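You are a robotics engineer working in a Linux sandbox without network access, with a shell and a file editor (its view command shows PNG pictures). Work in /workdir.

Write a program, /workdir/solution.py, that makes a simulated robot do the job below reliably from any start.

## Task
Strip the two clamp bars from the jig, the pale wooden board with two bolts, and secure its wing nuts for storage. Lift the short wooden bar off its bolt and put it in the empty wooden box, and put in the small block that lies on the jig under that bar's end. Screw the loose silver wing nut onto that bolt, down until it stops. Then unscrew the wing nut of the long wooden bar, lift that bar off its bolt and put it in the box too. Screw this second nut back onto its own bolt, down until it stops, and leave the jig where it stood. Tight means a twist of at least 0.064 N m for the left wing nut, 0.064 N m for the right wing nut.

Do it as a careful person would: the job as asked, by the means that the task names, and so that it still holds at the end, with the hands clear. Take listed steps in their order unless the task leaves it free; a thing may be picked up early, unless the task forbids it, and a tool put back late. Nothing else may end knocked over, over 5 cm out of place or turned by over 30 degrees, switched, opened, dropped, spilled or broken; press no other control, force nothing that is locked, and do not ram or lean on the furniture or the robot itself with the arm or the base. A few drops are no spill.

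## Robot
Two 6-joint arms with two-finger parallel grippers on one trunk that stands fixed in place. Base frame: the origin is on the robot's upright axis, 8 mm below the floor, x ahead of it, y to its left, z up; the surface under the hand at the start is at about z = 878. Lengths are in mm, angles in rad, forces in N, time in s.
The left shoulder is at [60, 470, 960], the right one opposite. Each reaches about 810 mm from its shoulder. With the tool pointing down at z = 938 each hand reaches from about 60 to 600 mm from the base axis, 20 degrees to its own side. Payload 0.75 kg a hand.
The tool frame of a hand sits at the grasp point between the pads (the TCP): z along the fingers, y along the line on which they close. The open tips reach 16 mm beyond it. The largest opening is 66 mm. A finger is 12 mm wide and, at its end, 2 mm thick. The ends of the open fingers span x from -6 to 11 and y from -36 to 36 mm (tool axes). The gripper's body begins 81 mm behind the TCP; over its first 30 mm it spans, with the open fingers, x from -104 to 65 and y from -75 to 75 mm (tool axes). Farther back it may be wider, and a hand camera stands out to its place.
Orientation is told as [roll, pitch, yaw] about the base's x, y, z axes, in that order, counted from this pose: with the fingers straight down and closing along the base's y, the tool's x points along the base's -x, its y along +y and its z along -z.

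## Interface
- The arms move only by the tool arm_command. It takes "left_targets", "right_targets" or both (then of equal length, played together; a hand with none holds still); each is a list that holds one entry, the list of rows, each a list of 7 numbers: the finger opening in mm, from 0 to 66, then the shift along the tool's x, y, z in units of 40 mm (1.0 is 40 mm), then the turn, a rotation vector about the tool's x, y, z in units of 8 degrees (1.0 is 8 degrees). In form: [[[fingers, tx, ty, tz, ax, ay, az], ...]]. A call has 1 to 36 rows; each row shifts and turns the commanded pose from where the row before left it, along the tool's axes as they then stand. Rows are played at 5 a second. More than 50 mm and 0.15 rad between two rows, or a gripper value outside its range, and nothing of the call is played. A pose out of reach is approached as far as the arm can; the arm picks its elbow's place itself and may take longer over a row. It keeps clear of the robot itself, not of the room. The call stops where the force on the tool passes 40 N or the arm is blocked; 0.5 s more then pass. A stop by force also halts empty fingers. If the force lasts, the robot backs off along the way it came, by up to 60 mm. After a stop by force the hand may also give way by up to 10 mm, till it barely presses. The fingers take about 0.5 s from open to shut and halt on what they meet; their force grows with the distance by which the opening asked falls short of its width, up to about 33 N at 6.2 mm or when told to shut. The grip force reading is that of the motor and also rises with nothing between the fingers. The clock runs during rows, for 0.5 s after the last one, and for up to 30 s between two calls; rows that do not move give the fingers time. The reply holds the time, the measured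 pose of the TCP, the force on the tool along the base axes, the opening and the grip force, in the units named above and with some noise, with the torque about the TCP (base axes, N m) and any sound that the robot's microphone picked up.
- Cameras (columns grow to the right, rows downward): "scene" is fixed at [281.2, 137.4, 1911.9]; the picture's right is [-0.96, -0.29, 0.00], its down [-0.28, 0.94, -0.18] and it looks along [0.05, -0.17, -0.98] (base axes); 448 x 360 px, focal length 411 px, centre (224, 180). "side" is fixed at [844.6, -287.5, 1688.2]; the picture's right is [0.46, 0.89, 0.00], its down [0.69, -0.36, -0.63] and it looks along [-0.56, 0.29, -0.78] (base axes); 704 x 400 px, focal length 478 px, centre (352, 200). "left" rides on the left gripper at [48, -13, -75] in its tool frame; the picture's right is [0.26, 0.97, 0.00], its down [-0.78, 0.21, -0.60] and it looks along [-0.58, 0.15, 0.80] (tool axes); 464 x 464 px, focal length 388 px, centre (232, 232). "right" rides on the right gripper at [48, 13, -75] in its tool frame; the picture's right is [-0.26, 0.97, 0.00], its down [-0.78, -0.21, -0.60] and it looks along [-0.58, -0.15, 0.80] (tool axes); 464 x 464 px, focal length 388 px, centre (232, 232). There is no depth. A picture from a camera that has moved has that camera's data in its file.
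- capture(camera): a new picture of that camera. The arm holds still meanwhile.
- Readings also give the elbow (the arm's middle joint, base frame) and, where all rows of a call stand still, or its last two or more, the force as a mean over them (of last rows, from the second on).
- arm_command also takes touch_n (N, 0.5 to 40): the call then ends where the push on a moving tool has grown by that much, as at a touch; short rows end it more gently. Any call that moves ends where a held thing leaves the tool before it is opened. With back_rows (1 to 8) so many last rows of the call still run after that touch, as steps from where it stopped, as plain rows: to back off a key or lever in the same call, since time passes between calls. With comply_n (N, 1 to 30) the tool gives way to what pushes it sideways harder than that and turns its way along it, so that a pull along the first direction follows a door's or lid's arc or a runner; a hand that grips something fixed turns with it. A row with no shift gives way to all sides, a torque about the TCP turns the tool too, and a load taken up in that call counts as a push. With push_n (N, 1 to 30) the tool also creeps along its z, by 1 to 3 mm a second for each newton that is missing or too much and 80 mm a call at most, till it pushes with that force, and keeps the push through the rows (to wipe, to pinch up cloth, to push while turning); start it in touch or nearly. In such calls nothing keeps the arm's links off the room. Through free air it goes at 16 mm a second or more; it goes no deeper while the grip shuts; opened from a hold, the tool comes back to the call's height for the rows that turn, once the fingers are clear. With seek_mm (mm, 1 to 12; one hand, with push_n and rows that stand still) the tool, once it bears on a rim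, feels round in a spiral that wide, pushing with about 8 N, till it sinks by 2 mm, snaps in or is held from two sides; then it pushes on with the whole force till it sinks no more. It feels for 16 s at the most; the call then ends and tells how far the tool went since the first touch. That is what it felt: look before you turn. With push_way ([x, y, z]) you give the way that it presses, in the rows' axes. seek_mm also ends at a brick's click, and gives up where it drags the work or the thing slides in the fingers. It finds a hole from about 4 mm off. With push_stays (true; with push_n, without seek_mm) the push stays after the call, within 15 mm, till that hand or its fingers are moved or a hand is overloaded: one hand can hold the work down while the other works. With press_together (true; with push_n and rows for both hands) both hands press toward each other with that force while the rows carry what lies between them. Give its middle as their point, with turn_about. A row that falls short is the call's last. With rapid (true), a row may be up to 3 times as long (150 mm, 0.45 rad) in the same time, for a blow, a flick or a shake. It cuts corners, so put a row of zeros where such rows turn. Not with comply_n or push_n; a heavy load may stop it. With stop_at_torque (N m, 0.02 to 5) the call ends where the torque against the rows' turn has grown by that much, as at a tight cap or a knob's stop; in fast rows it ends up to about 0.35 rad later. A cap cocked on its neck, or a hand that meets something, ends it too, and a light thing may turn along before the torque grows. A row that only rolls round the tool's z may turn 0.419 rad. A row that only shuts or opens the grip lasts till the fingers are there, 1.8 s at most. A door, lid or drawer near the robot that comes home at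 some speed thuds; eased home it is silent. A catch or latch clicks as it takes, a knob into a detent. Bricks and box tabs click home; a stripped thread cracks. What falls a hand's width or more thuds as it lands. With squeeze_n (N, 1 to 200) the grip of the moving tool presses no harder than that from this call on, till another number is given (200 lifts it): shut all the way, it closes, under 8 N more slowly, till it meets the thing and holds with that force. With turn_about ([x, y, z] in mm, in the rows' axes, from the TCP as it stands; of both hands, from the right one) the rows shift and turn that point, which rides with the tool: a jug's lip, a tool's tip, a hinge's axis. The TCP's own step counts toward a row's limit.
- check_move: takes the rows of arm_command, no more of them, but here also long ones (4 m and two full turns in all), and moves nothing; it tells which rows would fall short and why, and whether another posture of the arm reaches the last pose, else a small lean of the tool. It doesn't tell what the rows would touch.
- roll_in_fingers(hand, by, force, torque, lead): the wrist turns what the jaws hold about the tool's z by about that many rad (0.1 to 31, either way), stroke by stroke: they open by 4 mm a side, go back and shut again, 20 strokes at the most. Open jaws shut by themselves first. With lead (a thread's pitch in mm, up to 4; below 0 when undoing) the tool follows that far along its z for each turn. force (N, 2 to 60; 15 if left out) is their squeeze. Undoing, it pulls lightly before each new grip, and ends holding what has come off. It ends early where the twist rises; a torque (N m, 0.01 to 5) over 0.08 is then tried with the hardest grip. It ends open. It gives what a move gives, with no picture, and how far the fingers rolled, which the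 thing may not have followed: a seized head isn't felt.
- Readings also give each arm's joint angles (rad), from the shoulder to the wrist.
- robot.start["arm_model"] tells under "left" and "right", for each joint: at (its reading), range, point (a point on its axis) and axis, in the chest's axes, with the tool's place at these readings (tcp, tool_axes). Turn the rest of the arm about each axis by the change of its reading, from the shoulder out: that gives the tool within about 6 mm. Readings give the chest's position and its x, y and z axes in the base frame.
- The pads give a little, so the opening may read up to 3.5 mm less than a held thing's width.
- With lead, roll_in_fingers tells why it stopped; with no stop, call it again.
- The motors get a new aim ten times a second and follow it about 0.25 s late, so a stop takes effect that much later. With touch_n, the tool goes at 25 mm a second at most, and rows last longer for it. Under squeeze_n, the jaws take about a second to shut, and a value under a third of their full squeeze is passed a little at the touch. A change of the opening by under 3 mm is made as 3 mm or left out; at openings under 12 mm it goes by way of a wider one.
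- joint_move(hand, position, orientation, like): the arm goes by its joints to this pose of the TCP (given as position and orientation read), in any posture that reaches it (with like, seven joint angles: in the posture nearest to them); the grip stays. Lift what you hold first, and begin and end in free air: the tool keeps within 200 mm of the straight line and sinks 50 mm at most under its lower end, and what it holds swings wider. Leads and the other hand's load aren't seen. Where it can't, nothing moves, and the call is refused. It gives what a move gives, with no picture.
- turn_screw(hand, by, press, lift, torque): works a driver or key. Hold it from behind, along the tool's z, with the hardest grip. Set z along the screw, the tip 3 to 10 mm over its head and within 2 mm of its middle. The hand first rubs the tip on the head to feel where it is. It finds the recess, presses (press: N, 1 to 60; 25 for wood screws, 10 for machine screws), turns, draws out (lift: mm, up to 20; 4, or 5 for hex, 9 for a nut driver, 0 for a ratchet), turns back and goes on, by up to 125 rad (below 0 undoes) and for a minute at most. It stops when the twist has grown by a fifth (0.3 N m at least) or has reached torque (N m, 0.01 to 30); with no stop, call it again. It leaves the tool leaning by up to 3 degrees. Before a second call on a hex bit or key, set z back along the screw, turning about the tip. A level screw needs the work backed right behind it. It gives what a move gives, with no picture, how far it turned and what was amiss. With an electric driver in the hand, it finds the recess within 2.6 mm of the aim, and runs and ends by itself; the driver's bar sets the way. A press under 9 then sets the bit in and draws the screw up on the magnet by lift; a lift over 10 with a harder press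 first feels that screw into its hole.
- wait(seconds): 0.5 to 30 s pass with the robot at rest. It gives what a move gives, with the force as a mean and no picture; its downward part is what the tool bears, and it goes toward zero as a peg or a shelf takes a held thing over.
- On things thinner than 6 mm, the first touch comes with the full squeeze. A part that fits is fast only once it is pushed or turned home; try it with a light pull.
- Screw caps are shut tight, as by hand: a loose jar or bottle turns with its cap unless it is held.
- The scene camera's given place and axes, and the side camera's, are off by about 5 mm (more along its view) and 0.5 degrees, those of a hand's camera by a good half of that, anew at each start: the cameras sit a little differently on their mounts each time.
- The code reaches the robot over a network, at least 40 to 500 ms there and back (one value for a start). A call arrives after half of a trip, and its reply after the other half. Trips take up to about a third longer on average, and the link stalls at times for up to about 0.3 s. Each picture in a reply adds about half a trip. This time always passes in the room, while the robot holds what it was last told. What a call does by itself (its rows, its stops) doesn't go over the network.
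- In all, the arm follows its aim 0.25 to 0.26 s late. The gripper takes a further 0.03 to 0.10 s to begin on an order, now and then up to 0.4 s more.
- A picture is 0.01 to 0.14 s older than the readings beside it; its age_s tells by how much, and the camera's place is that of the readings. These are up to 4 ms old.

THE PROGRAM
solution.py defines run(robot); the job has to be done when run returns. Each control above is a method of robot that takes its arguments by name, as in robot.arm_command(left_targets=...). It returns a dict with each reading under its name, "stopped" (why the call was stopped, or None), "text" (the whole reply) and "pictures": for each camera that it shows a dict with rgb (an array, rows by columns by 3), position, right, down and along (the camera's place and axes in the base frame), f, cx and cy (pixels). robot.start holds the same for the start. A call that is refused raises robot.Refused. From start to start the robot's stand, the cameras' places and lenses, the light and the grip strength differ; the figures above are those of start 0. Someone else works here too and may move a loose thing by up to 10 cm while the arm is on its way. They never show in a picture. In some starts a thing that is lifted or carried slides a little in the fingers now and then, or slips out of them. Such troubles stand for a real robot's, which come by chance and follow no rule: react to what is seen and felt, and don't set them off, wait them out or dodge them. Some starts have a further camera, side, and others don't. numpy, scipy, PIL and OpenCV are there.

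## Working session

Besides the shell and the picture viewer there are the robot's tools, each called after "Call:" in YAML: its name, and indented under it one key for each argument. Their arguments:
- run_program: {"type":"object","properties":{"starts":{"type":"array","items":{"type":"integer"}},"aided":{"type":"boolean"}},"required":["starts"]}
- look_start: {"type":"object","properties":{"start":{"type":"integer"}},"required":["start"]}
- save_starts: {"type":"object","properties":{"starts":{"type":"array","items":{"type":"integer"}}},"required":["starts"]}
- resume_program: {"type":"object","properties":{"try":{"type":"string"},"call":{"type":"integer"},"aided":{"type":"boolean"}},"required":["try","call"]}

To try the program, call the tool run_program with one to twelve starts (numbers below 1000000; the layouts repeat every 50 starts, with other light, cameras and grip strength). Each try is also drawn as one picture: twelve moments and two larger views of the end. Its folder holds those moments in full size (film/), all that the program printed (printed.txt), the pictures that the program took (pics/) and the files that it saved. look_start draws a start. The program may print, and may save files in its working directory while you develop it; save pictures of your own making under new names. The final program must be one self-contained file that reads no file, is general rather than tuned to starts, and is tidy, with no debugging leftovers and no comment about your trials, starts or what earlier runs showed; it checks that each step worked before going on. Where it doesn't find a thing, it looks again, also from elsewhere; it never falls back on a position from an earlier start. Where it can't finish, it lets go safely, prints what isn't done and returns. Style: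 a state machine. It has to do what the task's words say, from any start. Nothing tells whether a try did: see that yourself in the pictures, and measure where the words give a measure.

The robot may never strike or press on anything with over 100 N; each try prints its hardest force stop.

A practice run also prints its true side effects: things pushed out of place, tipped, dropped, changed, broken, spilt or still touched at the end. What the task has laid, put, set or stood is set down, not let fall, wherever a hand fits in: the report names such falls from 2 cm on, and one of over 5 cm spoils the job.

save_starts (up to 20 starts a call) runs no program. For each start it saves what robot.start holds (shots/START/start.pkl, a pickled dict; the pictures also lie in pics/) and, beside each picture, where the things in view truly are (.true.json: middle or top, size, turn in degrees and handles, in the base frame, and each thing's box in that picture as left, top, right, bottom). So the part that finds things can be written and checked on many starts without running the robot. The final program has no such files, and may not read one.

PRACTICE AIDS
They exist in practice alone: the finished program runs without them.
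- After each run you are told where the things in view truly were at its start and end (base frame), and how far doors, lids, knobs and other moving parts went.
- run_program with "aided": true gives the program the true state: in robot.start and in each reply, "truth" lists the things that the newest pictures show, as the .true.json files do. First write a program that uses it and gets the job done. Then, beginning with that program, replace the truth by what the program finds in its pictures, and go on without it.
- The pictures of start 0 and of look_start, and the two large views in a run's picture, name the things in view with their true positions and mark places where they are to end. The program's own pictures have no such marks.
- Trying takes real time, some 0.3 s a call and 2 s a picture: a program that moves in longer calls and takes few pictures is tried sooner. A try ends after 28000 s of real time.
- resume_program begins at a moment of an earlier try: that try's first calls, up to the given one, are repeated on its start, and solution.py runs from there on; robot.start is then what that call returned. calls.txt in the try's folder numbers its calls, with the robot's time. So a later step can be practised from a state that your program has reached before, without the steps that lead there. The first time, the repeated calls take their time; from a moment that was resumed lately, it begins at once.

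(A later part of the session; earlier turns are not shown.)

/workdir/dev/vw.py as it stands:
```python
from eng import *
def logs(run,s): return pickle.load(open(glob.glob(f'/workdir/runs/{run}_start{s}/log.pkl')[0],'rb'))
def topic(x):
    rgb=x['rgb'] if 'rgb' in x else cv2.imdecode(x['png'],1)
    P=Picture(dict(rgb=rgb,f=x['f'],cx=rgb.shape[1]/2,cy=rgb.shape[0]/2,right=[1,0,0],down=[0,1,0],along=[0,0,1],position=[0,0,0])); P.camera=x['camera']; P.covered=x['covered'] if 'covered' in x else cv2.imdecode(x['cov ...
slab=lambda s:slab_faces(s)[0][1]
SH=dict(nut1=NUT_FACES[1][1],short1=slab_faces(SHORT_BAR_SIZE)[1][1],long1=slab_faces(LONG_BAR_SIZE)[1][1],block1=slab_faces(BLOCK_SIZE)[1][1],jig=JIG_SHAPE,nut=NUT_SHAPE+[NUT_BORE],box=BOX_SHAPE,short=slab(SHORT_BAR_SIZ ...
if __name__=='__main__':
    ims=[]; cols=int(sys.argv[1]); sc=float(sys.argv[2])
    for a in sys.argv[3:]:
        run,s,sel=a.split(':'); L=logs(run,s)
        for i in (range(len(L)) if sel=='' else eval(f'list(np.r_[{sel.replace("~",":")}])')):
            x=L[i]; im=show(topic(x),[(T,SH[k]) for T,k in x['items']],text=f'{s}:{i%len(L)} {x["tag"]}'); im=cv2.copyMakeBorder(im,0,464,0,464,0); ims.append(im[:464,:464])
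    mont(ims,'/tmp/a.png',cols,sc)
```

```bash
cd /workdir; cat src/e_bench.py; cat s.sh o2.sh; ls; ls tries 2>/dev/null | tail -5
```

```text
# ---------------------------------------------------------------- what lies where

TABLE_LIP = 45.0        # how far before the board a thing can still lie on the table


def is_bar(fit, on_edge):
    """Straight edges are common, so a bar has to show its hole, or else to fit very well."""
    if on_edge:
        return fit.merit > 0.38 and fit.support > 0.7
    hole = Fit(fit.picture, fit.solids[1:2], fit.pose, doubt_about(fit.pose, (3, 0.5, 0.1), np.full(3, 1e-3)), 0.05)
    return hole.search((3, 2, 1), 200).polish().merit > 0.35


class Thing:
    """A loose part, and what is known of where it is."""

    def __init__(self, name, faces, home_bolt=None):
        self.name, self.faces, self.home_bolt = name, faces, home_bolt
        self.is_nut = faces is NUT_FACES
        self.is_bar = bool(home_bolt) and not self.is_nut
        self.contrast = 0.05 if self.is_nut else 0.02
        self.pose = None
        self.bolt = None            # the bolt that it is on
        self.held = None            # its pose in the tool's frame while a hand holds it
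        self.missing = False        # whether it has to be looked for
        self.misses = 0             # how many times in a row a hand has failed to take it
        self.lay(0)

    def lay(self, face):
        """Takes it to rest on this one of its faces."""
        self.face, (self.size, self.solids) = face, self.faces[face]
        self.corners = cuboid((0, 0, self.size[2] / 2), self.size)
        spans = [np.linspace(-length / 2, length / 2, int(length / 9) + 2) for length in self.size[:2]]
        self.underside = np.array([(x, y, 0) for x in spans[0] for y in spans[1]])

    @property
    def middle(self):
        return apply(self.pose, UP * self.size[2] / 2)


class Bench:
    """The table, the jig, the box and the parts, as the pictures have shown them."""

    def __init__(self):
        self.table = self.home = self.jig = self.box = None
        self.box_from_above = None      # the box's pose as the scene camera has it
        self.short_bar = Thing("short bar", slab_faces(SHORT_BAR_SIZE, drilled=True), "right")
        self.long_bar = Thing("long bar", slab_faces(LONG_BAR_SIZE, drilled=True), "left")
        self.block = Thing("block", slab_faces(BLOCK_SIZE))
        self.nuts = {side: Thing(side + " wing nut", NUT_FACES, side) for side in BOLTS}
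        self.things = [self.short_bar, self.long_bar, self.block, *self.nuts.values()]

    def bolt(self, side, height=0.0):
        return self.jig @ pose(BOLTS[side] + UP * height)

    def height(self, thing):
        return apply(inverse(self.jig), thing.pose[:3, 3])[2]

    def inset(self, points):
        """How far points lie within the board's edge."""
        return (BOARD_SIZE[:2] / 2 - abs(apply(inverse(self.jig), points))[..., :2]).min(-1)

    def over_board(self, points, margin=0.0):
        return self.inset(points) > margin

    def inland(self, points):
        """How far points lie beyond where the board's near edge was at first. Short of that the table may end."""
        return apply(inverse(self.home), points)[..., 0] + BOARD_SIZE[0] / 2

    def over_box(self, points, margin=0.0):
        return (abs(apply(inverse(self.box), points))[..., :2] < BOX_SIZE[:2] / 2 - margin).all(-1)

    def lying(self, but=None):
        return [thing for thing in self.things if thing is not but and thing.pose is not None and thing.held is None]

    def screens(self, but=None):
        """The parts that may hide something from a camera."""
        return [(thing.pose, thing.solids) for thing in self.things if thing is not but and thing.pose is not None]

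    def alone(self, picture, thing):
        """The picture with all other parts masked."""
        return picture.without([apply(other.pose, other.corners) for other in self.lying(thing)])

    def uncluttered(self, picture, thing):
        """The picture with all that is known masked, but for one part."""
        return picture.without([*apply(self.jig, BOARD_EDGES), *(apply(*body) for body in self.obstacles(thing))])

    def ground(self, points):
        """The height of the table, the board or the box's floor under points."""
        normal, origin = self.jig[:3, 2], self.jig[:3, 3]
        board = origin[2] - (points[..., :2] - origin[:2]) @ normal[:2] / normal[2]
        level = np.where(self.over_board(points, -3), board, self.table[2, 3])
        return level if self.box is None else np.where(self.over_box(points), self.box[2, 3] + BOX_FLOOR, level)

    def headroom(self, points):
        return (points[..., 2] - self.ground(points)).min(-1)

    def bodies(self, but):
        """The frames and corners of the box's walls and of the parts that lie about."""
        return ([(thing.pose, thing.corners) for thing in self.lying(but)]
                + [(self.box, wall.corners) for wall in BOX_SHAPE if self.box is not None])

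    def obstacles(self, but):
        return [(self.jig, bolt.corners) for bolt in BOLT_SHAPES.values()] + self.bodies(but)

    def room(self, points, but=None):
        """How near a set of points comes to the bolts, the box's walls and the parts that lie about."""
        return np.min([gap(points, *body) for body in self.obstacles(but)], axis=0)

    def relief(self, points, but):
        """The height of whatever is uppermost under points, the bolts aside."""
        level = self.ground(points)
        for place, corners in self.bodies(but):
            local = apply(inverse(place), np.dstack([points[..., :2], level]))
            inside = (abs(local - corners.mean(0)) < np.ptp(corners, axis=0) / 2 + 1)[..., :2].all(-1)
            level = np.where(inside, np.maximum(level, apply(place, corners)[:, 2].max()), level)
        return level

    def resting(self, thing, places, yaw):
        """The poses of a thing that lies at each of these places, propped up by whatever is under an end of it."""
        along = np.array([np.cos(yaw), np.sin(yaw), 0])
        levers = np.arange(1 if thing.is_nut else thing.size[0] / 2 - 3, 0, -8.0)
        ahead, behind = (self.relief(places[:, None] + way * levers[:, None] * along, thing) for way in (1, -1))
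        slopes = (ahead[:, :, None] - behind[:, None]) / (levers[:, None] + levers)
        heights = (ahead[:, :, None] - slopes * levers[:, None]).reshape(len(places), -1)
        slopes = np.take_along_axis(slopes.reshape(heights.shape), heights.argmax(1)[:, None], 1)
        length = unit(along + slopes * UP)
        width = unit(np.cross(np.where(self.over_board(places)[:, None], self.jig[:3, 2], UP), length))
        poses = np.tile(np.eye(4), (len(places), 1, 1))
        poses[:, :3] = np.dstack([length, width, np.cross(length, width), np.c_[places[:, :2], heights.max(1)]])
        return poses

    def on_table(self, jig):
        """The jig's pose with the height and slope at which it rests."""
        return flat_pose(jig[0, 3], jig[1, 3], self.table[2, 3], heading(jig)) @ BOARD_ON_TABLE

    def place_jig(self, jig):
        for thing in self.lying():
            if self.over_board(thing.pose[:3, 3]):
                thing.pose = jig @ inverse(self.jig) @ thing.pose
        self.jig = jig

    def find_board(self, picture, table_height):
        """Looks for the board anywhere before the robot."""
        candidates = grid(pose((0, 0, table_height)), np.arange(220, 720, 12.0), np.arange(-200, 420, 12.0),
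                          np.arange(-0.63, 0.64, 0.07), base=BOARD_ON_TABLE)
        fits = sweep(picture, [BOARD], candidates, (8, 8, 8), (0.01, 0.01, 0.04), 0.08, 3, keep=3)
        return fits[0].pose if fits and fits[0].merit > 0.3 else None

    def see_jig(self, picture, side, reach=0.0, through=None):
        """Finds the jig near where it was, or with one bolt through a point."""
        top = self.on_table(self.jig) @ pose(BOLTS[side] + UP * BOLT_HEIGHT)
        if through is not None:
            top = top @ pose(apply(inverse(top), through) * (1, 1, 0))
        steps, fits = np.arange(-reach, reach + 0.1, 3.0), []
        for swing, enough in (0.3, 0.6), (1.8, 0.42 if reach < 10 else 0.55):
            candidates = grid(pose(top[:3, 3]), steps, steps, np.arange(-swing, swing + 0.01, 0.03),
                              base=pose(rotation=top[:3, :3]))
            fits += sweep(picture, JIG_FROM_BOLT[side], candidates, (1.5, 1.5, 0.7), (0.003, 0.003, 0.02), 0.05, 3,
                          self.screens(), keep=2 if swing < 1 else 5)
            best = max(fits, key=lambda fit: fit.merit, default=None)
            if best and best.support > enough:
                self.place_jig(best.pose @ pose(-BOLTS[side] - UP * BOLT_HEIGHT))
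                return True
        return False

    def fit_bolt(self, picture, side, top, shifts):
        """Fits the jig, which may hang from a nut, near a guess of where the top of a bolt is."""
        return Fit(picture, JIG_FROM_BOLT[side], top, doubt_about(top, shifts, (0.02, 0.02, 0.03)), 0.05,
                   self.screens()).search().polish()

    def see_nut_on_bolt(self, picture, nut, doubt=1.0, braced=False):
        """Finds a nut whose height is known within the doubt, and with it the jig, which cannot turn if braced."""
        side, height, steps = nut.bolt, self.height(nut), np.arange(-9, 9.1, 1.5)
        bolt = BOLT_SHAPES[side]
        candidates = grid(self.bolt(side, height), steps, steps, np.arange(0, np.pi, 0.15))
        fits = sweep(picture, NUT_SHAPE + [bolt.shifted(-BOLTS[side] - UP * height)], candidates, (1.2, 1.2, doubt),
                     (0.005, 0.005, 0.08), nut.contrast, 3, keep=2, spacing=3)
        if not fits:
            return False
        if not self.see_jig(picture, side, through=fits[0].pose[:3, 3]):
            if not braced or fits[0].merit < 0.3:
                return False
            self.place_jig(self.jig @ pose(apply(inverse(self.bolt(side)), fits[0].pose[:3, 3]) * (1, 1, 0)))
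        return self.see_nut_along(picture, nut, np.arange(-2 * doubt, 2 * doubt + 0.1, 1.0) + height)

    def see_nut_along(self, picture, nut, heights, steps=(0.0,)):
        """Finds how high a nut is on its bolt, and how it is turned. The bolt may be off by any of the steps."""
        candidates = grid(self.bolt(nut.bolt), steps, steps, np.arange(0, np.pi, 0.12), heights)
        fits = sweep(picture, NUT_SHAPE, candidates, (0.4, 0.4, 1.0), (0.004, 0.004, 0.07), nut.contrast, 2,
                     [(self.jig, [BOLT_SHAPES[nut.bolt]])], keep=4, spacing=3)
        best = max(fits, key=lambda fit: fit.merit * fit.length, default=None)
        if best is None or best.merit < 0.25:
            return False
        nut.pose = best.pose
        return True

    def find_box(self, picture):
        """Looks for the box anywhere around the jig."""
        candidates = grid(self.table, np.arange(-150, 250, 10.0), np.arange(-520, 520, 10.0), np.arange(-1.57, 1.57, 0.07))
        candidates = [poses[~self.over_board(poses[:, :3, 3], -50)] for poses in candidates]
        fits = sweep(picture, BOX_SHAPE, candidates, (6, 6, 4), (0.005, 0.005, 0.04), 0.06, 3, keep=4)
        return [fit.pose for fit in fits]

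    def box_near(self, picture, guess, reach):
        steps, twist = np.arange(-reach, reach + 0.1, 5.0), min(0.006 * reach, 0.7)
        candidates = grid(flat_pose(*guess[:2, 3], self.table[2, 3], heading(guess)), steps, steps,
                          np.arange(-twist, twist + 0.01, 0.04))
        return sweep(picture, BOX_SHAPE, candidates, (3, 3, 3), (0.01, 0.01, 0.025), 0.06, 5, keep=5)

    def place_box(self, box):
        for thing in self.lying():
            if self.box is not None and self.over_box(thing.middle):
                thing.pose = box @ inverse(self.box) @ thing.pose
        self.box = box

    def see_box(self, picture, guess, reach, support=0.45):
        """Finds the box within reach of a guess."""
        fits = self.box_near(picture, guess, reach)
        if not fits or fits[0].support < support or fits[0].seen < 0.3:
            return False
        self.place_box(fits[0].pose)
        return True

    def box_moved(self, overview):
        """Follows the box in a picture of the scene camera. Tells whether it has moved."""
        before, after = (self.box_near(overview, self.box_from_above, reach) for reach in (0, 110))
        if not before or not after or after[0].merit < max(before[0].merit + 0.06, 0.2):
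            return False
        step = step_between(self.box_from_above, after[0].pose) * (1, 1, 0, 0, 0, 1)
        self.box_from_above = after[0].pose
        self.place_box(nudged(self.box, step))
        return True

    def in_box(self, thing):
        corners = apply(thing.pose, thing.corners)
        return self.over_box(corners).all() and corners[:, 2].max() < self.box[2, 3] + BOX_SIZE[2]

    def accept(self, thing, fits, support=0.45):
        """Takes the first of these fits for the thing, if it is good enough."""
        fit = fits[0] if fits else None
        if not fit or fit.seen < 0.4 or fit.support < support or fit.merit < (0.27 * fit.seen if thing.is_nut else 0.15):
            return False
        thing.pose = fit.pose
        if thing.bolt and thing.is_bar:
            along = apply(inverse(thing.pose), self.bolt(thing.bolt, self.height(thing))[:3, 3])[0]
            thing.pose = thing.pose @ pose((along - np.clip(along, -2, 2), 0, 0))
        return True

    def see_bar_along(self, picture, bar, heights):
        """Finds a bar with its bolt through its hole, turned any way. Unless it lies on the board it may be cocked."""
        foot, cocked = self.bolt(bar.bolt), 1.0 if max(heights) > 0 else 0.2
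        fits = sweep(self.alone(picture, bar), bar.solids, grid(foot, [0], [0], np.arange(0, np.pi, 0.03), heights),
                     (2, 1, 2 * cocked), (0.04 * cocked, 0.06 * cocked, 0.02), bar.contrast, 3, [(self.jig, JIG_SHAPE[1:])])
        return self.accept(bar, [fit for fit in fits if abs(apply(inverse(fit.pose), foot[:3, 3])[1]) < 5])

    def see_on_bolt(self, picture, thing):
        """Finds a nut or a bar on its bolt, first where it would rest and then anywhere along it."""
        thing.bolt = thing.home_bolt
        thing.lay(0)
        if thing.is_nut:
            heights = np.arange(THREAD_END - 4, THREAD_TOP + 2, 1.0)
            found = any(self.see_nut_along(picture, thing, heights, steps) for steps in ([0], np.arange(-5, 5.1, 1.0)))
        else:
            tops = BLOCK_SIZE[2] * (thing is self.short_bar), BOLT_HEIGHT - thing.size[2]
            found = any(self.see_bar_along(picture, thing, np.arange(0, top + 2, 5.0)) for top in tops)
        if not found:
            thing.bolt = None
        return found

    def see_again(self, picture, thing, reach=10, support=0.45):
        """Finds a thing close to where it was last seen."""
        steps = np.arange(-reach, reach + 0.1, 2.0)
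        candidates = grid(pose(thing.pose[:3, 3]), steps, steps, np.arange(-0.2, 0.21, 0.04),
                          base=pose(rotation=thing.pose[:3, :3]))
        fits = sweep(self.alone(picture, thing), thing.solids, candidates, (1.5, 1.5, 1.0), (0.015, 0.015, 0.03),
                     thing.contrast, 3, [(self.jig, JIG_SHAPE[1:])], keep=3, spacing=3)
        return self.accept(thing, fits, support - 0.1 * (thing.is_nut and thing.face))

    def confirm(self, picture, thing):
        """Checks a find in a second picture. The block has no hole to be known by, so it has to fit better."""
        return self.see_again(self.uncluttered(picture, thing), thing, support=0.67 if thing is self.block else 0.45)

    def see_lying(self, picture, thing, centre):
        """Finds a thing that lies anywhere around a place, on any of its faces."""
        step = 3.0 if thing.is_nut else 4.0
        places = grid(pose(centre), *[np.arange(-120, 120.1, step)] * 2, [0])[0][:, :3, 3]
        places = places[self.inland(places) > -TABLE_LIP]
        picture, found = self.uncluttered(picture, thing), []
        for face, (size, solids) in enumerate(thing.faces):
            yaws = np.arange(0, 2 * np.pi if thing.is_nut and face else np.pi, min(0.2, 8 / size[0]))
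            fits = sweep(picture, solids, [self.resting(thing, places, yaw) for yaw in yaws], (2.5, 2.5, 1.5),
                         (0.015, 0.015, min(0.1, 4 / size[0])), thing.contrast, 3, keep=8, spacing=3)
            found += [(fit.merit - 0.04 * face, face, fit) for fit in fits if not thing.is_bar or is_bar(fit, face)]
        _, face, fit = max(found, key=lambda entry: entry[0], default=(0, 0, None))
        thing.lay(face)
        return bool(found) and self.accept(thing, [fit])

    def see_held(self, picture, thing, tool):
        """Finds how a thing sits in the hand."""
        guess = tool @ thing.held
        doubt = doubt_about(guess, (2.5, 0.5, 2.5), (0.02, 0.08, 0.04), tool @ pose(UP * 10))
        fit = Fit(picture, thing.solids, guess, doubt, thing.contrast, spacing=3).search().polish()
        if fit.support < 0.4:
            return False
        thing.pose, thing.held = fit.pose, inverse(tool) @ fit.pose
        return True
#!/bin/bash
# s.sh run start... : short summary
r=$1; shift
for s in "$@"; do echo "--- $s"; grep -E "setback|TIGHT|  !|MOVED|swung|dragged|Error|stand up|END|GOT|DROP|not done${X:+|$X}" /workdir/runs/${r}_start$s/out.txt | sed -E 's/setback while trying to [^:]*: /SB /; s/  */ /g; s/; the commanded.*//; s/ \(the readings.*//; s/the held thing left the tool/LEFT/; s/the force on the tool passed its limit/FORCE/; s/(h[0-9.]+) [-0-9 ]*\| ([0-9]+) ([-0-9]+ ){6}/\1 n\2 /; s/ jig / /; s/stopped in row//' | uniq -c | sed -E 's/^ *1 //; s/^ +//' | cut -c1-${W:-110} | head -${N:-22}; done
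#!/bin/bash
# o2.sh run start pattern lines width : log from the first line that matches
/workdir/o.sh $1 $2 1 2000 ${5:-150} | sed -n "/$3/,\$p" | head -${4:-30}
dev
mkx.sh
o.sh
o2.sh
out.txt
pics
runs
s.sh
shots
solution.py
src
src_029
src_031
start0
```

```bash
cd /workdir; cat o.sh; ls runs/035_start313; ./o2.sh 035 313 'SCREW_RIGHT\|screw the loose' 80 170
```

```text
#!/bin/bash
# o.sh run start from to
grep -v '^cal' /workdir/runs/$1_start$2/out.txt | sed "s/\.0,/,/g; s/\.0\]/]/g; s/; the commanded pose is now the measured one//; s/ (left hand)//; s/ (right hand)//; s/the held thing left the tool/LEFT/; s/  */ /g" | sed -n "${3:-1},${4:-40}p" | cut -c1-${5:-170}
calls.txt
film
film.png
log.pkl
out.txt
pics
printed.txt
solution.py
trace.pkl
setback while trying to screw the loose nut down: the right wing nut sits askew in the hand
 38 held NO m0.27 s0.40 v0.87 [-2.3 -1.8 23. ] 4 e-9,10,-9 t24
164/260 released; fell 4.0 believed -0.0 e-4,9,-2 t1 jig 1,-16,0 y2 t5
== 164/260 real 299 cpu 41 screw_down right
 39 jig m0.20 s0.68 v0.35 (7,-15,0.5 y-1) jig 1,-16,0 y2 t5
 40 again right wing nut m0.45 s0.70 v1.00 e-7,5,2 t5
 41 again right wing nut m0.40 s0.61 v1.00 e-8,7,2 t5
181/279 picked right wing nut l 0.0 26.8 [-0.7 0. 15. ] jig 2,-16,0 y2 t5
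183/287 brace None jig 2,-16,0 y2 t5
 42 jig m0.13 s0.63 v0.25 (1,-27,-2.2 y-1) jig 2,-16,0 y2 t5
 43 held m0.40 s0.68 v0.83 [ 0.9 0.1 14.9] -5 e-10,10,1 t5
 44 jig m0.13 s0.61 v0.26 (1,-35,-0.9 y-1) jig 2,-16,0 y2 t5
 45 held m0.39 s0.68 v0.83 [ 0.8 0.1 15. ] -5 e-10,10,1 t5
 46 jig m-0.01 s0.11 v0.14 ; m0.04 s0.45 v0.14 (104,-179,0.8 y-85) jig 14,-16,0 y6 t5
 free False 47 m0.040 s0.41 1.2 nut 53.4 T54 r129 t6 jig 14,-16,0 y6 t5
 48 204/316 NO m0.06 s0.19 v1.00 ; m0.00 s0.08 v0.31 ; m0.01 s0.10 v0.16 h53.0>53.0 T-0 r130 t5 [ -4.9 1.4 -12.8] LttLttLL jig 12,2,0 y5 t5
 49 205/316 NO m0.09 s0.17 v1.00 ; m0.00 s0.09 v0.31 ; m0.01 s0.11 v0.16 h53.0>53.0 T-0 r130 t5 [ -5. 1.4 -13.1] jig 12,2,0 y5 t5
setback while trying to screw the loose nut down: the right wing nut is not where it should be on its bolt
== 205/316 real 387 cpu 56 screw_down right
 50 jig NO m0.05 s0.21 v0.43 ; m0.24 s0.40 v0.81 (104,-179,0.8 y-85) jig 12,2,0 y5 t5
 51 jig NO m0.06 s0.23 v0.56 ; m0.36 s0.42 v1.00 (104,-179,0.8 y-85) jig 12,2,0 y5 t5
 52 jig NO m0.13 s0.34 v0.43 ; m0.36 s0.39 v1.00 (104,-179,0.8 y-85) jig 12,2,0 y5 t5
setback while trying to screw the loose nut down: the jig is not where it was
== 214/342 real 447 cpu 88 screw_down right
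 53 jig NO m0.05 s0.23 v0.43 ; m0.24 s0.37 v0.88 (104,-179,0.8 y-85) jig 12,2,0 y5 t5
 54 jig NO m0.06 s0.20 v0.56 ; m0.36 s0.40 v1.00 (104,-179,0.8 y-85) jig 12,2,0 y5 t5
 55 jig NO m0.13 s0.38 v0.44 ; m0.35 s0.39 v1.00 (104,-179,0.8 y-85) jig 12,2,0 y5 t5
setback while trying to screw the loose nut down: the jig is not where it was
== 221/381 real 522 cpu 123 screw_down right
 56 jig NO m0.05 s0.24 v0.43 ; m0.24 s0.38 v0.85 (104,-179,0.8 y-85) jig 12,2,0 y5 t5
 57 jig NO m0.06 s0.21 v0.57 ; m0.36 s0.41 v1.00 (104,-179,0.8 y-85) jig 12,2,0 y5 t5
 58 jig NO m0.13 s0.41 v0.43 ; m0.35 s0.40 v1.00 (104,-179,0.8 y-85) jig 12,2,0 y5 t5
setback while trying to screw the loose nut down: the jig is not where it was
== 228/421 real 602 cpu 158 screw_down right
 59 jig NO m0.05 s0.22 v0.43 ; m0.24 s0.37 v0.87 (104,-179,0.8 y-85) jig 12,2,0 y5 t5
 60 jig NO m0.06 s0.23 v0.57 ; m0.36 s0.42 v1.00 (104,-179,0.8 y-85) jig 12,2,0 y5 t5
 61 jig NO m0.14 s0.33 v0.44 ; m0.36 s0.40 v1.00 (104,-179,0.8 y-85) jig 12,2,0 y5 t5
setback while trying to screw the loose nut down: the jig is not where it was
== 235/462 real 680 cpu 193 screw_down right
 62 jig NO m0.06 s0.24 v0.43 ; m0.24 s0.38 v0.88 (104,-179,0.8 y-85) jig 12,2,0 y5 t5
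 63 jig NO m0.06 s0.23 v0.56 ; m0.36 s0.41 v1.00 (104,-179,0.8 y-85) jig 12,2,0 y5 t5
 64 jig NO m0.13 s0.40 v0.43 ; m0.35 s0.40 v1.00 (104,-179,0.8 y-85) jig 12,2,0 y5 t5
setback while trying to screw the loose nut down: the jig is not where it was
== 242/501 real 767 cpu 228 screw_down right
 65 jig NO m0.05 s0.24 v0.43 ; m0.24 s0.37 v0.87 (104,-179,0.8 y-85) jig 12,2,0 y5 t5
 66 jig NO m0.06 s0.25 v0.58 ; m0.35 s0.39 v1.00 (104,-179,0.8 y-85) jig 12,2,0 y5 t5
 67 jig NO m0.13 s0.38 v0.44 ; m0.36 s0.40 v1.00 (104,-179,0.8 y-85) jig 12,2,0 y5 t5
setback while trying to screw the loose nut down: the jig is not where it was
not done: screw the loose nut down
not done: unscrew the long bar's nut
not done: put the long bar in the box
not done: screw the second nut back down
not done: leave the jig where it stood
END 250/568 jig 12,2,0 y5 t5
```

```bash
cd /workdir; cat dev/dbg.py
```

```text
# ---- debug wrappers round the real job
TN={'short bar':'short hold-down bar','long bar':'long hold-down bar','block':'heel block','right wing nut':'right wing nut','left wing nut':'left wing nut'}
KIND={'short bar':'short','long bar':'long','block':'block'}
def hook(cls,name,after=None,before=None):
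    f=getattr(cls,name)
    def g(*a,**k):
        if before: before(*a,**k)
        r=f(*a,**k)
        if after: after(r,*a,**k)
        return r
    setattr(cls,name,g)
T0=time.time()
def T(): return f'{SPY.n}/{SPY.t:.0f}'
def jigT():
    Q=TRUTH['small parts jig']; y=np.radians(Q['yaw']+90); y=wrap(y,np.pi); R=turn(UP*y)@BOARD_ON_TABLE[:3,:3]; return pose(np.array(Q['centre'])-R@[0,0,18.],R)
def err(b,th):
    if not TRUTH or TN[th.name] not in TRUTH or th.pose is None: return ''
    t=TRUTH[TN[th.name]]; d=apply(WORLD[0],th.middle)-t['centre']; return f"e{d[0]:.0f},{d[1]:.0f},{d[2]:.0f} t{t['tilt']}"
WORLD=[np.eye(4)]
def kp(P,tag,b,*ths): return keep(P,tag,(b.jig,'jig'),*[(t.pose,KIND.get(t.name,'nut')+'1'*t.face) for t in ths])
def a_cal(r,arm,P,so,J):
    if TRUTH: WORLD[0]=jigT()@inverse(J)
    print('cal',keep(P,'cal',(J,'jig')),arm.side,r,np.degrees(arm.errors[:6]),arm.errors[6:])
hook(Arm,'calibrate_joints',a_cal)
for _n in('see_on_bolt','see_again','see_lying'):
    hook(Bench,_n,lambda r,b,P,th,*a,_n=_n,**k:print(' ',kp(P,_n,b,th),_n[4:],th.name,'' if r else 'NO',sw(),err(b,th)))
FITS=[None]
hook(Fit,'polish',lambda r,*a,**k:FITS.__setitem__(0,r))
hook(Bench,'see_held',lambda r,b,P,th,tool:print(' ',kp(P,'held',b,th),'held','' if r else 'NO',fs(FITS[0]),th.held[:3,3],f'{np.degrees(th.held[0,2]):.0f}',err(b,th)))
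hook(Bench,'see_box',lambda r,b,P,g,reach,**k:print(' ',keep(P,'box',(b.box if r else g,'box')),'box','' if r else 'NO',sw(),apply(WORLD[0]@b.box,(0,0,30))-TRUTH['kit box']['centre'] if r and TRUTH else ''))
def a_jig(r,b,P,side,reach=0.,through=None):
    if through is None: print(' ',kp(P,'jig',b),'jig','' if r else 'NO',sw(),drift(b),jigd())
hook(Bench,'see_jig',a_jig)
def drift(b): d=step_between(b.home,b.jig); return f'({d[0]:.0f},{d[1]:.0f},{d[2]:.1f} y{np.degrees(d[5]):.0f})'
FB=[]
hook(Bench,'fit_bolt',lambda r,b,P,s,*a:FB.append(f"{keep(P,'stays',(r.pose@pose(-BOLTS[s]-UP*BOLT_HEIGHT),'jig'),(b.nuts[s].pose,'nut'))} m{r.merit:.3f} s{r.support:.2f} {(r.pose-b.bolt(s,BOLT_HEIGHT))[2,3]:.1f}"))
hook(Turner,'leaves_bolt',lambda r,t:print('  free',r,*FB,f'nut {t.height:.1f}',nutT(t.nut),jigd()),lambda t:FB.clear())
hook(Porter,'brace',lambda r,p,s:print(T(),'brace',p.helper and (p.helper.side,p.helper.force,apply(inverse(p.bench.jig)@p.helper.tool,(3,0,16))),jigd()))
def nutT(n):
    if not TRUTH: return ''
    N,Q=TRUTH[n.name],TRUTH['small parts jig']; return f"T{apply(inverse(jigT()),N['centre'])[2]-8:.0f} r{int(N['yaw']-Q['yaw'])%360} t{N['tilt']}"
NL=dict(k=0,ev='',all=False,h=0)
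hook(Arm,'lower',before=lambda *a,**k:NL.update(ev=NL['ev']+'L')); hook(Arm,'trim',before=lambda *a,**k:NL.update(ev=NL['ev']+'t'))
def a_nut(r,b,P,n,*x):
    NL['k']+=1; s=sw(); h=b.height(n); a=JOB.porter.arm
    if not r or NL['k']%16==0 or h>52.5 or h<28.3 or NL['all'] or abs(h-NL['h'])>2.5 or abs(heading(b.jig)-NL['y'])>.05:
        print(' ',kp(P,'nut',b,n),T(),'' if r else 'NO '+s,f"h{NL['h']:.1f}>{h:.1f}",nutT(n),apply(inverse(a.tool),n.pose[:3,3]),NL['ev'][-8:],jigd() or drift(b)); NL['ev']=''
hook(Bench,'see_nut_on_bolt',a_nut,lambda b,P,n,*x:NL.update(h=b.height(n),y=heading(b.jig)))
hook(Porter,'pick',lambda r,p,arm,g:print(T(),'picked',g.thing.name,arm.side[0],g.lean,'MAKESHIFT'*int(g.makeshift),arm.opening,g.thing.held[:3,3],jigd()))
def b_rel(p,play):
    th=p.load; t=TRUTH.get(TN[th.name],{}); NL['z']=t.get('centre',[0,0,0])[2]; NL['th']=th
def a_rel(r,p,play):
    th=NL['th']; t=TRUTH.get(TN[th.name],{}); print(T(),'released; fell',NL['z']-t.get('centre',[0,0,0])[2],f'believed {p.bench.headroom(apply(th.pose,th.underside)):.1f}',err(p.bench,th),jigd())
hook(Porter,'release',a_rel,b_rel)
for _n in('stow','screw_down','unscrew','restore_jig'):
    hook(Job,_n,before=lambda j,x=None,_n=_n:print('==',T(),f'real {time.time()-T0:.0f} cpu {time.process_time():.0f}',_n,getattr(x,'name',x)))
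hook(Porter,'drag_jig',lambda r,p,s,d:print(T(),'dragged',p.arm.side[0],s[0],d[:2].round(),jigd()))
hook(Porter,'swing_jig',lambda r,p,a:print(T(),'swung',f'{np.degrees(a):.0f}',jigd()))
hook(Porter,'stand_up',before=lambda p,n:print(T(),'stand up'))
def a_send(r,a,rows,**k):
    if 'trail' in NL: NL['trail'].append(f'{a.opening:.0f}:{jigd()[4:]}' if jigd()!=NL.get('jd') else '.'); NL['jd']=jigd()
hook(Arm,'send',a_send)
TRACE=[]
import sys
def a_trace(r,a,rows,**k):
    f=sys._getframe(2); st=[]
    while f: st.append(f.f_code.co_name); f=f.f_back
    b=JOB.bench; TRACE.append(dict(n=SPY.n,t=SPY.t,st=[x for x in st[::-1] if x not in('g','<lambda>')][-6:],side=a.side,rows=np.array(rows),q=a.joints,tool=a.tool,slack=a.slack.copy(),f=a.force,tw=a.twist,o=a.opening,jig=b.jig,things={t.name:t.pose for t in b.things},truth={k:TRUTH.get(k) for k in list(TN.values())+['small parts jig','kit box']},stretch=a.stretch(a.tool)))
hook(Arm,'send',a_trace)
_dump=dump
def dump(): _dump(); pickle.dump(TRACE,open('trace.pkl','wb'))
hook(Turner,'stroke',lambda r,t,*a:r or print('   rough stroke',T(),f'{t.height:.1f}'))
TW=[]
hook(Turner,'feel',lambda r,t,o:TW.append(f'{100*r:.0f}'))
hook(Turner,'tighten',lambda r,t:print('   TIGHT',T(),nutT(t.nut),f'h{t.height:.1f}',' '.join(TW[:10]),'|',len(TW)-10,' '.join(TW[-12:])),lambda t:TW.clear())
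def a_bm(r,b,P):
    s=sw(); e=apply(WORLD[0]@b.box,(0,0,30))-TRUTH['kit box']['centre'] if TRUTH else np.zeros(3)
    if r or np.linalg.norm(e)>16: print(' ',keep(P,'moved',(b.box_from_above,'box')),'BOX MOVED',r,s,e)
hook(Bench,'box_moved',a_bm,lambda *a:SW.clear())
def main(robot):
    global JOB
    JOB=Job(robot); JOB.run(); print('END',T(),jigd())
def b_rake(p,th): NL['c']=np.array(TRUTH[TN[th.name]]['centre']) if TRUTH else 0; NL['m']=th.middle
hook(Porter,'rake',lambda r,p,th:print(T(),'RAKED',th.name,p.arm.side,(th.middle-NL['m']).round(),np.array(TRUTH[TN[th.name]]['centre'])-NL['c'] if TRUTH else '',err(p.bench,th),jigd()),b_rake)
```

```bash
cd /workdir/dev; python vw.py 3 1 035:313:39,42,44,46,47,50; cd ..; ./o.sh 035 313 1 50 150
```

```text
 2 box m0.67 s0.78 v1.00 ; m0.59 s0.79 v1.00 ; m0.42 s0.75 v0.76 [-7.2 3.2 -1. ]
 5 on_bolt long bar m0.45 s0.62 v0.80 e4,-2,-0 t5
 6 on_bolt short bar m0.42 s0.69 v1.00 e-5,4,0 t11
== 15/32 real 45 cpu 9 stow short bar
 7 jig m0.18 s0.65 v0.33 (3,1,0.4 y-2) jig 0,0,0 y0 t5
 8 again short bar m0.35 s0.60 v0.80 e-7,1,2 t11
 9 again short bar m0.33 s0.78 v0.52 e-7,5,2 t11
28/53 picked short bar l -10.0 26.8 [ 1.6 0. 21.5] jig -1,-2,0 y0 t5
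 10 held m0.48 s0.73 v0.69 [ 7.3 -0.3 19. ] -7 e-12,6,0 t4
38/64 released; fell 2.0 believed 0.0 e-12,12,-1 t5 jig 1,-16,0 y2 t5
 11 again short bar m0.63 s0.75 v1.00 e1,1,-1 t5
 12 again short bar m0.49 s0.83 v0.73 e-0,1,-1 t5
54/89 picked short bar r -15.0 26.8 [ 2.3 0. 18.4] jig 1,-16,0 y2 t5
 13 held m0.42 s0.84 v0.65 [ 0.3 -0.1 20. ] -15 e-3,1,-1 t2
64/105 released; fell 1.0 believed 0.0 e-3,1,-1 t0 jig 1,-16,0 y2 t5
 14 box m0.55 s0.73 v1.00 [-7.8 2.9 -0.6]
 15 again short bar m0.68 s0.85 v1.00 e-8,3,-0 t0
== 68/110 real 131 cpu 17 stow block
 16 jig m0.40 s0.80 v0.62 (1,-15,-0.3 y1) jig 1,-16,0 y2 t5
 17 lying block m0.52 s0.85 v0.97 ; m0.40 s0.62 v1.00 e-2,1,-1 t5
 18 again block m0.55 s0.77 v0.97 e-1,1,-1 t5
 19 again block m0.70 s0.74 v1.00 e-2,1,-0 t5
 20 again block m0.58 s0.57 v1.00 e-0,1,-1 t5
87/138 picked block r 5.0 20.0 [-1. 0. 17.5] jig 1,-16,0 y2 t5
 21 held m0.37 s0.84 v0.58 [ 0.2 -0.1 18. ] 4 e-1,1,-0 t1
99/155 released; fell 0.0 believed 0.0 e-1,2,-1 t0 jig 1,-16,0 y2 t5
 22 box m0.46 s0.71 v0.89 [-7.6 3. -0.4]
 23 again block m0.66 s0.86 v1.00 e-8,4,-1 t0
== 103/164 real 187 cpu 24 screw_down right
 24 jig m0.40 s0.87 v0.60 (0,-15,0.1 y1) jig 1,-16,0 y2 t5
 25 jig m0.46 s0.85 v0.67 (1,-15,0.4 y1) jig 1,-16,0 y2 t5
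 26 on_bolt right wing nut NO m0.04 s0.13 v1.00 ; m0.12 s0.14 v1.00 
 27 lying right wing nut m0.22 s0.52 v0.57 ; m0.22 s0.28 v0.97 e132,7,27 t0
 28 again right wing nut NO m0.08 s0.21 v0.95 e132,7,27 t0
 29 lying right wing nut m0.24 s0.58 v0.61 ; m0.23 s0.39 v0.91 e-2,3,-0 t0
 30 again right wing nut m0.40 s0.64 v1.00 e-2,3,0 t0
 31 again right wing nut m0.42 s0.61 v1.00 e-2,3,1 t0
 32 again right wing nut m0.38 s0.49 v1.00 e-1,4,0 t0
127/203 picked right wing nut r 0.0 28.0 [-0.1 0. 20.8] jig 1,-16,0 y2 t5
 33 held m0.36 s0.56 v0.85 [-0. 0.1 20.3] -0 e0,2,2 t4
138/217 released; fell 1.0 believed -0.0 e0,2,0 t5 jig 1,-16,0 y2 t5
 34 again right wing nut m0.44 s0.67 v1.00 e-8,4,1 t5
 35 again right wing nut m0.42 s0.66 v1.00 e-10,6,2 t5
151/237 picked right wing nut l 0.0 28.0 [-0.2 0. 17.9] jig 1,-16,0 y2 t5
153/243 brace None jig 1,-16,0 y2 t5
 36 jig m0.13 s0.61 v0.27 (1,-26,-2.2 y-1) jig 1,-16,0 y2 t5
 37 held m0.35 s0.43 v0.87 [-2.3 -1.8 23. ] 4 e-9,12,-5 t16
setback while trying to screw the loose nut down: the right wing nut sits askew in the hand
 38 held NO m0.27 s0.40 v0.87 [-2.3 -1.8 23. ] 4 e-9,10,-9 t24
164/260 released; fell 4.0 believed -0.0 e-4,9,-2 t1 jig 1,-16,0 y2 t5
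```

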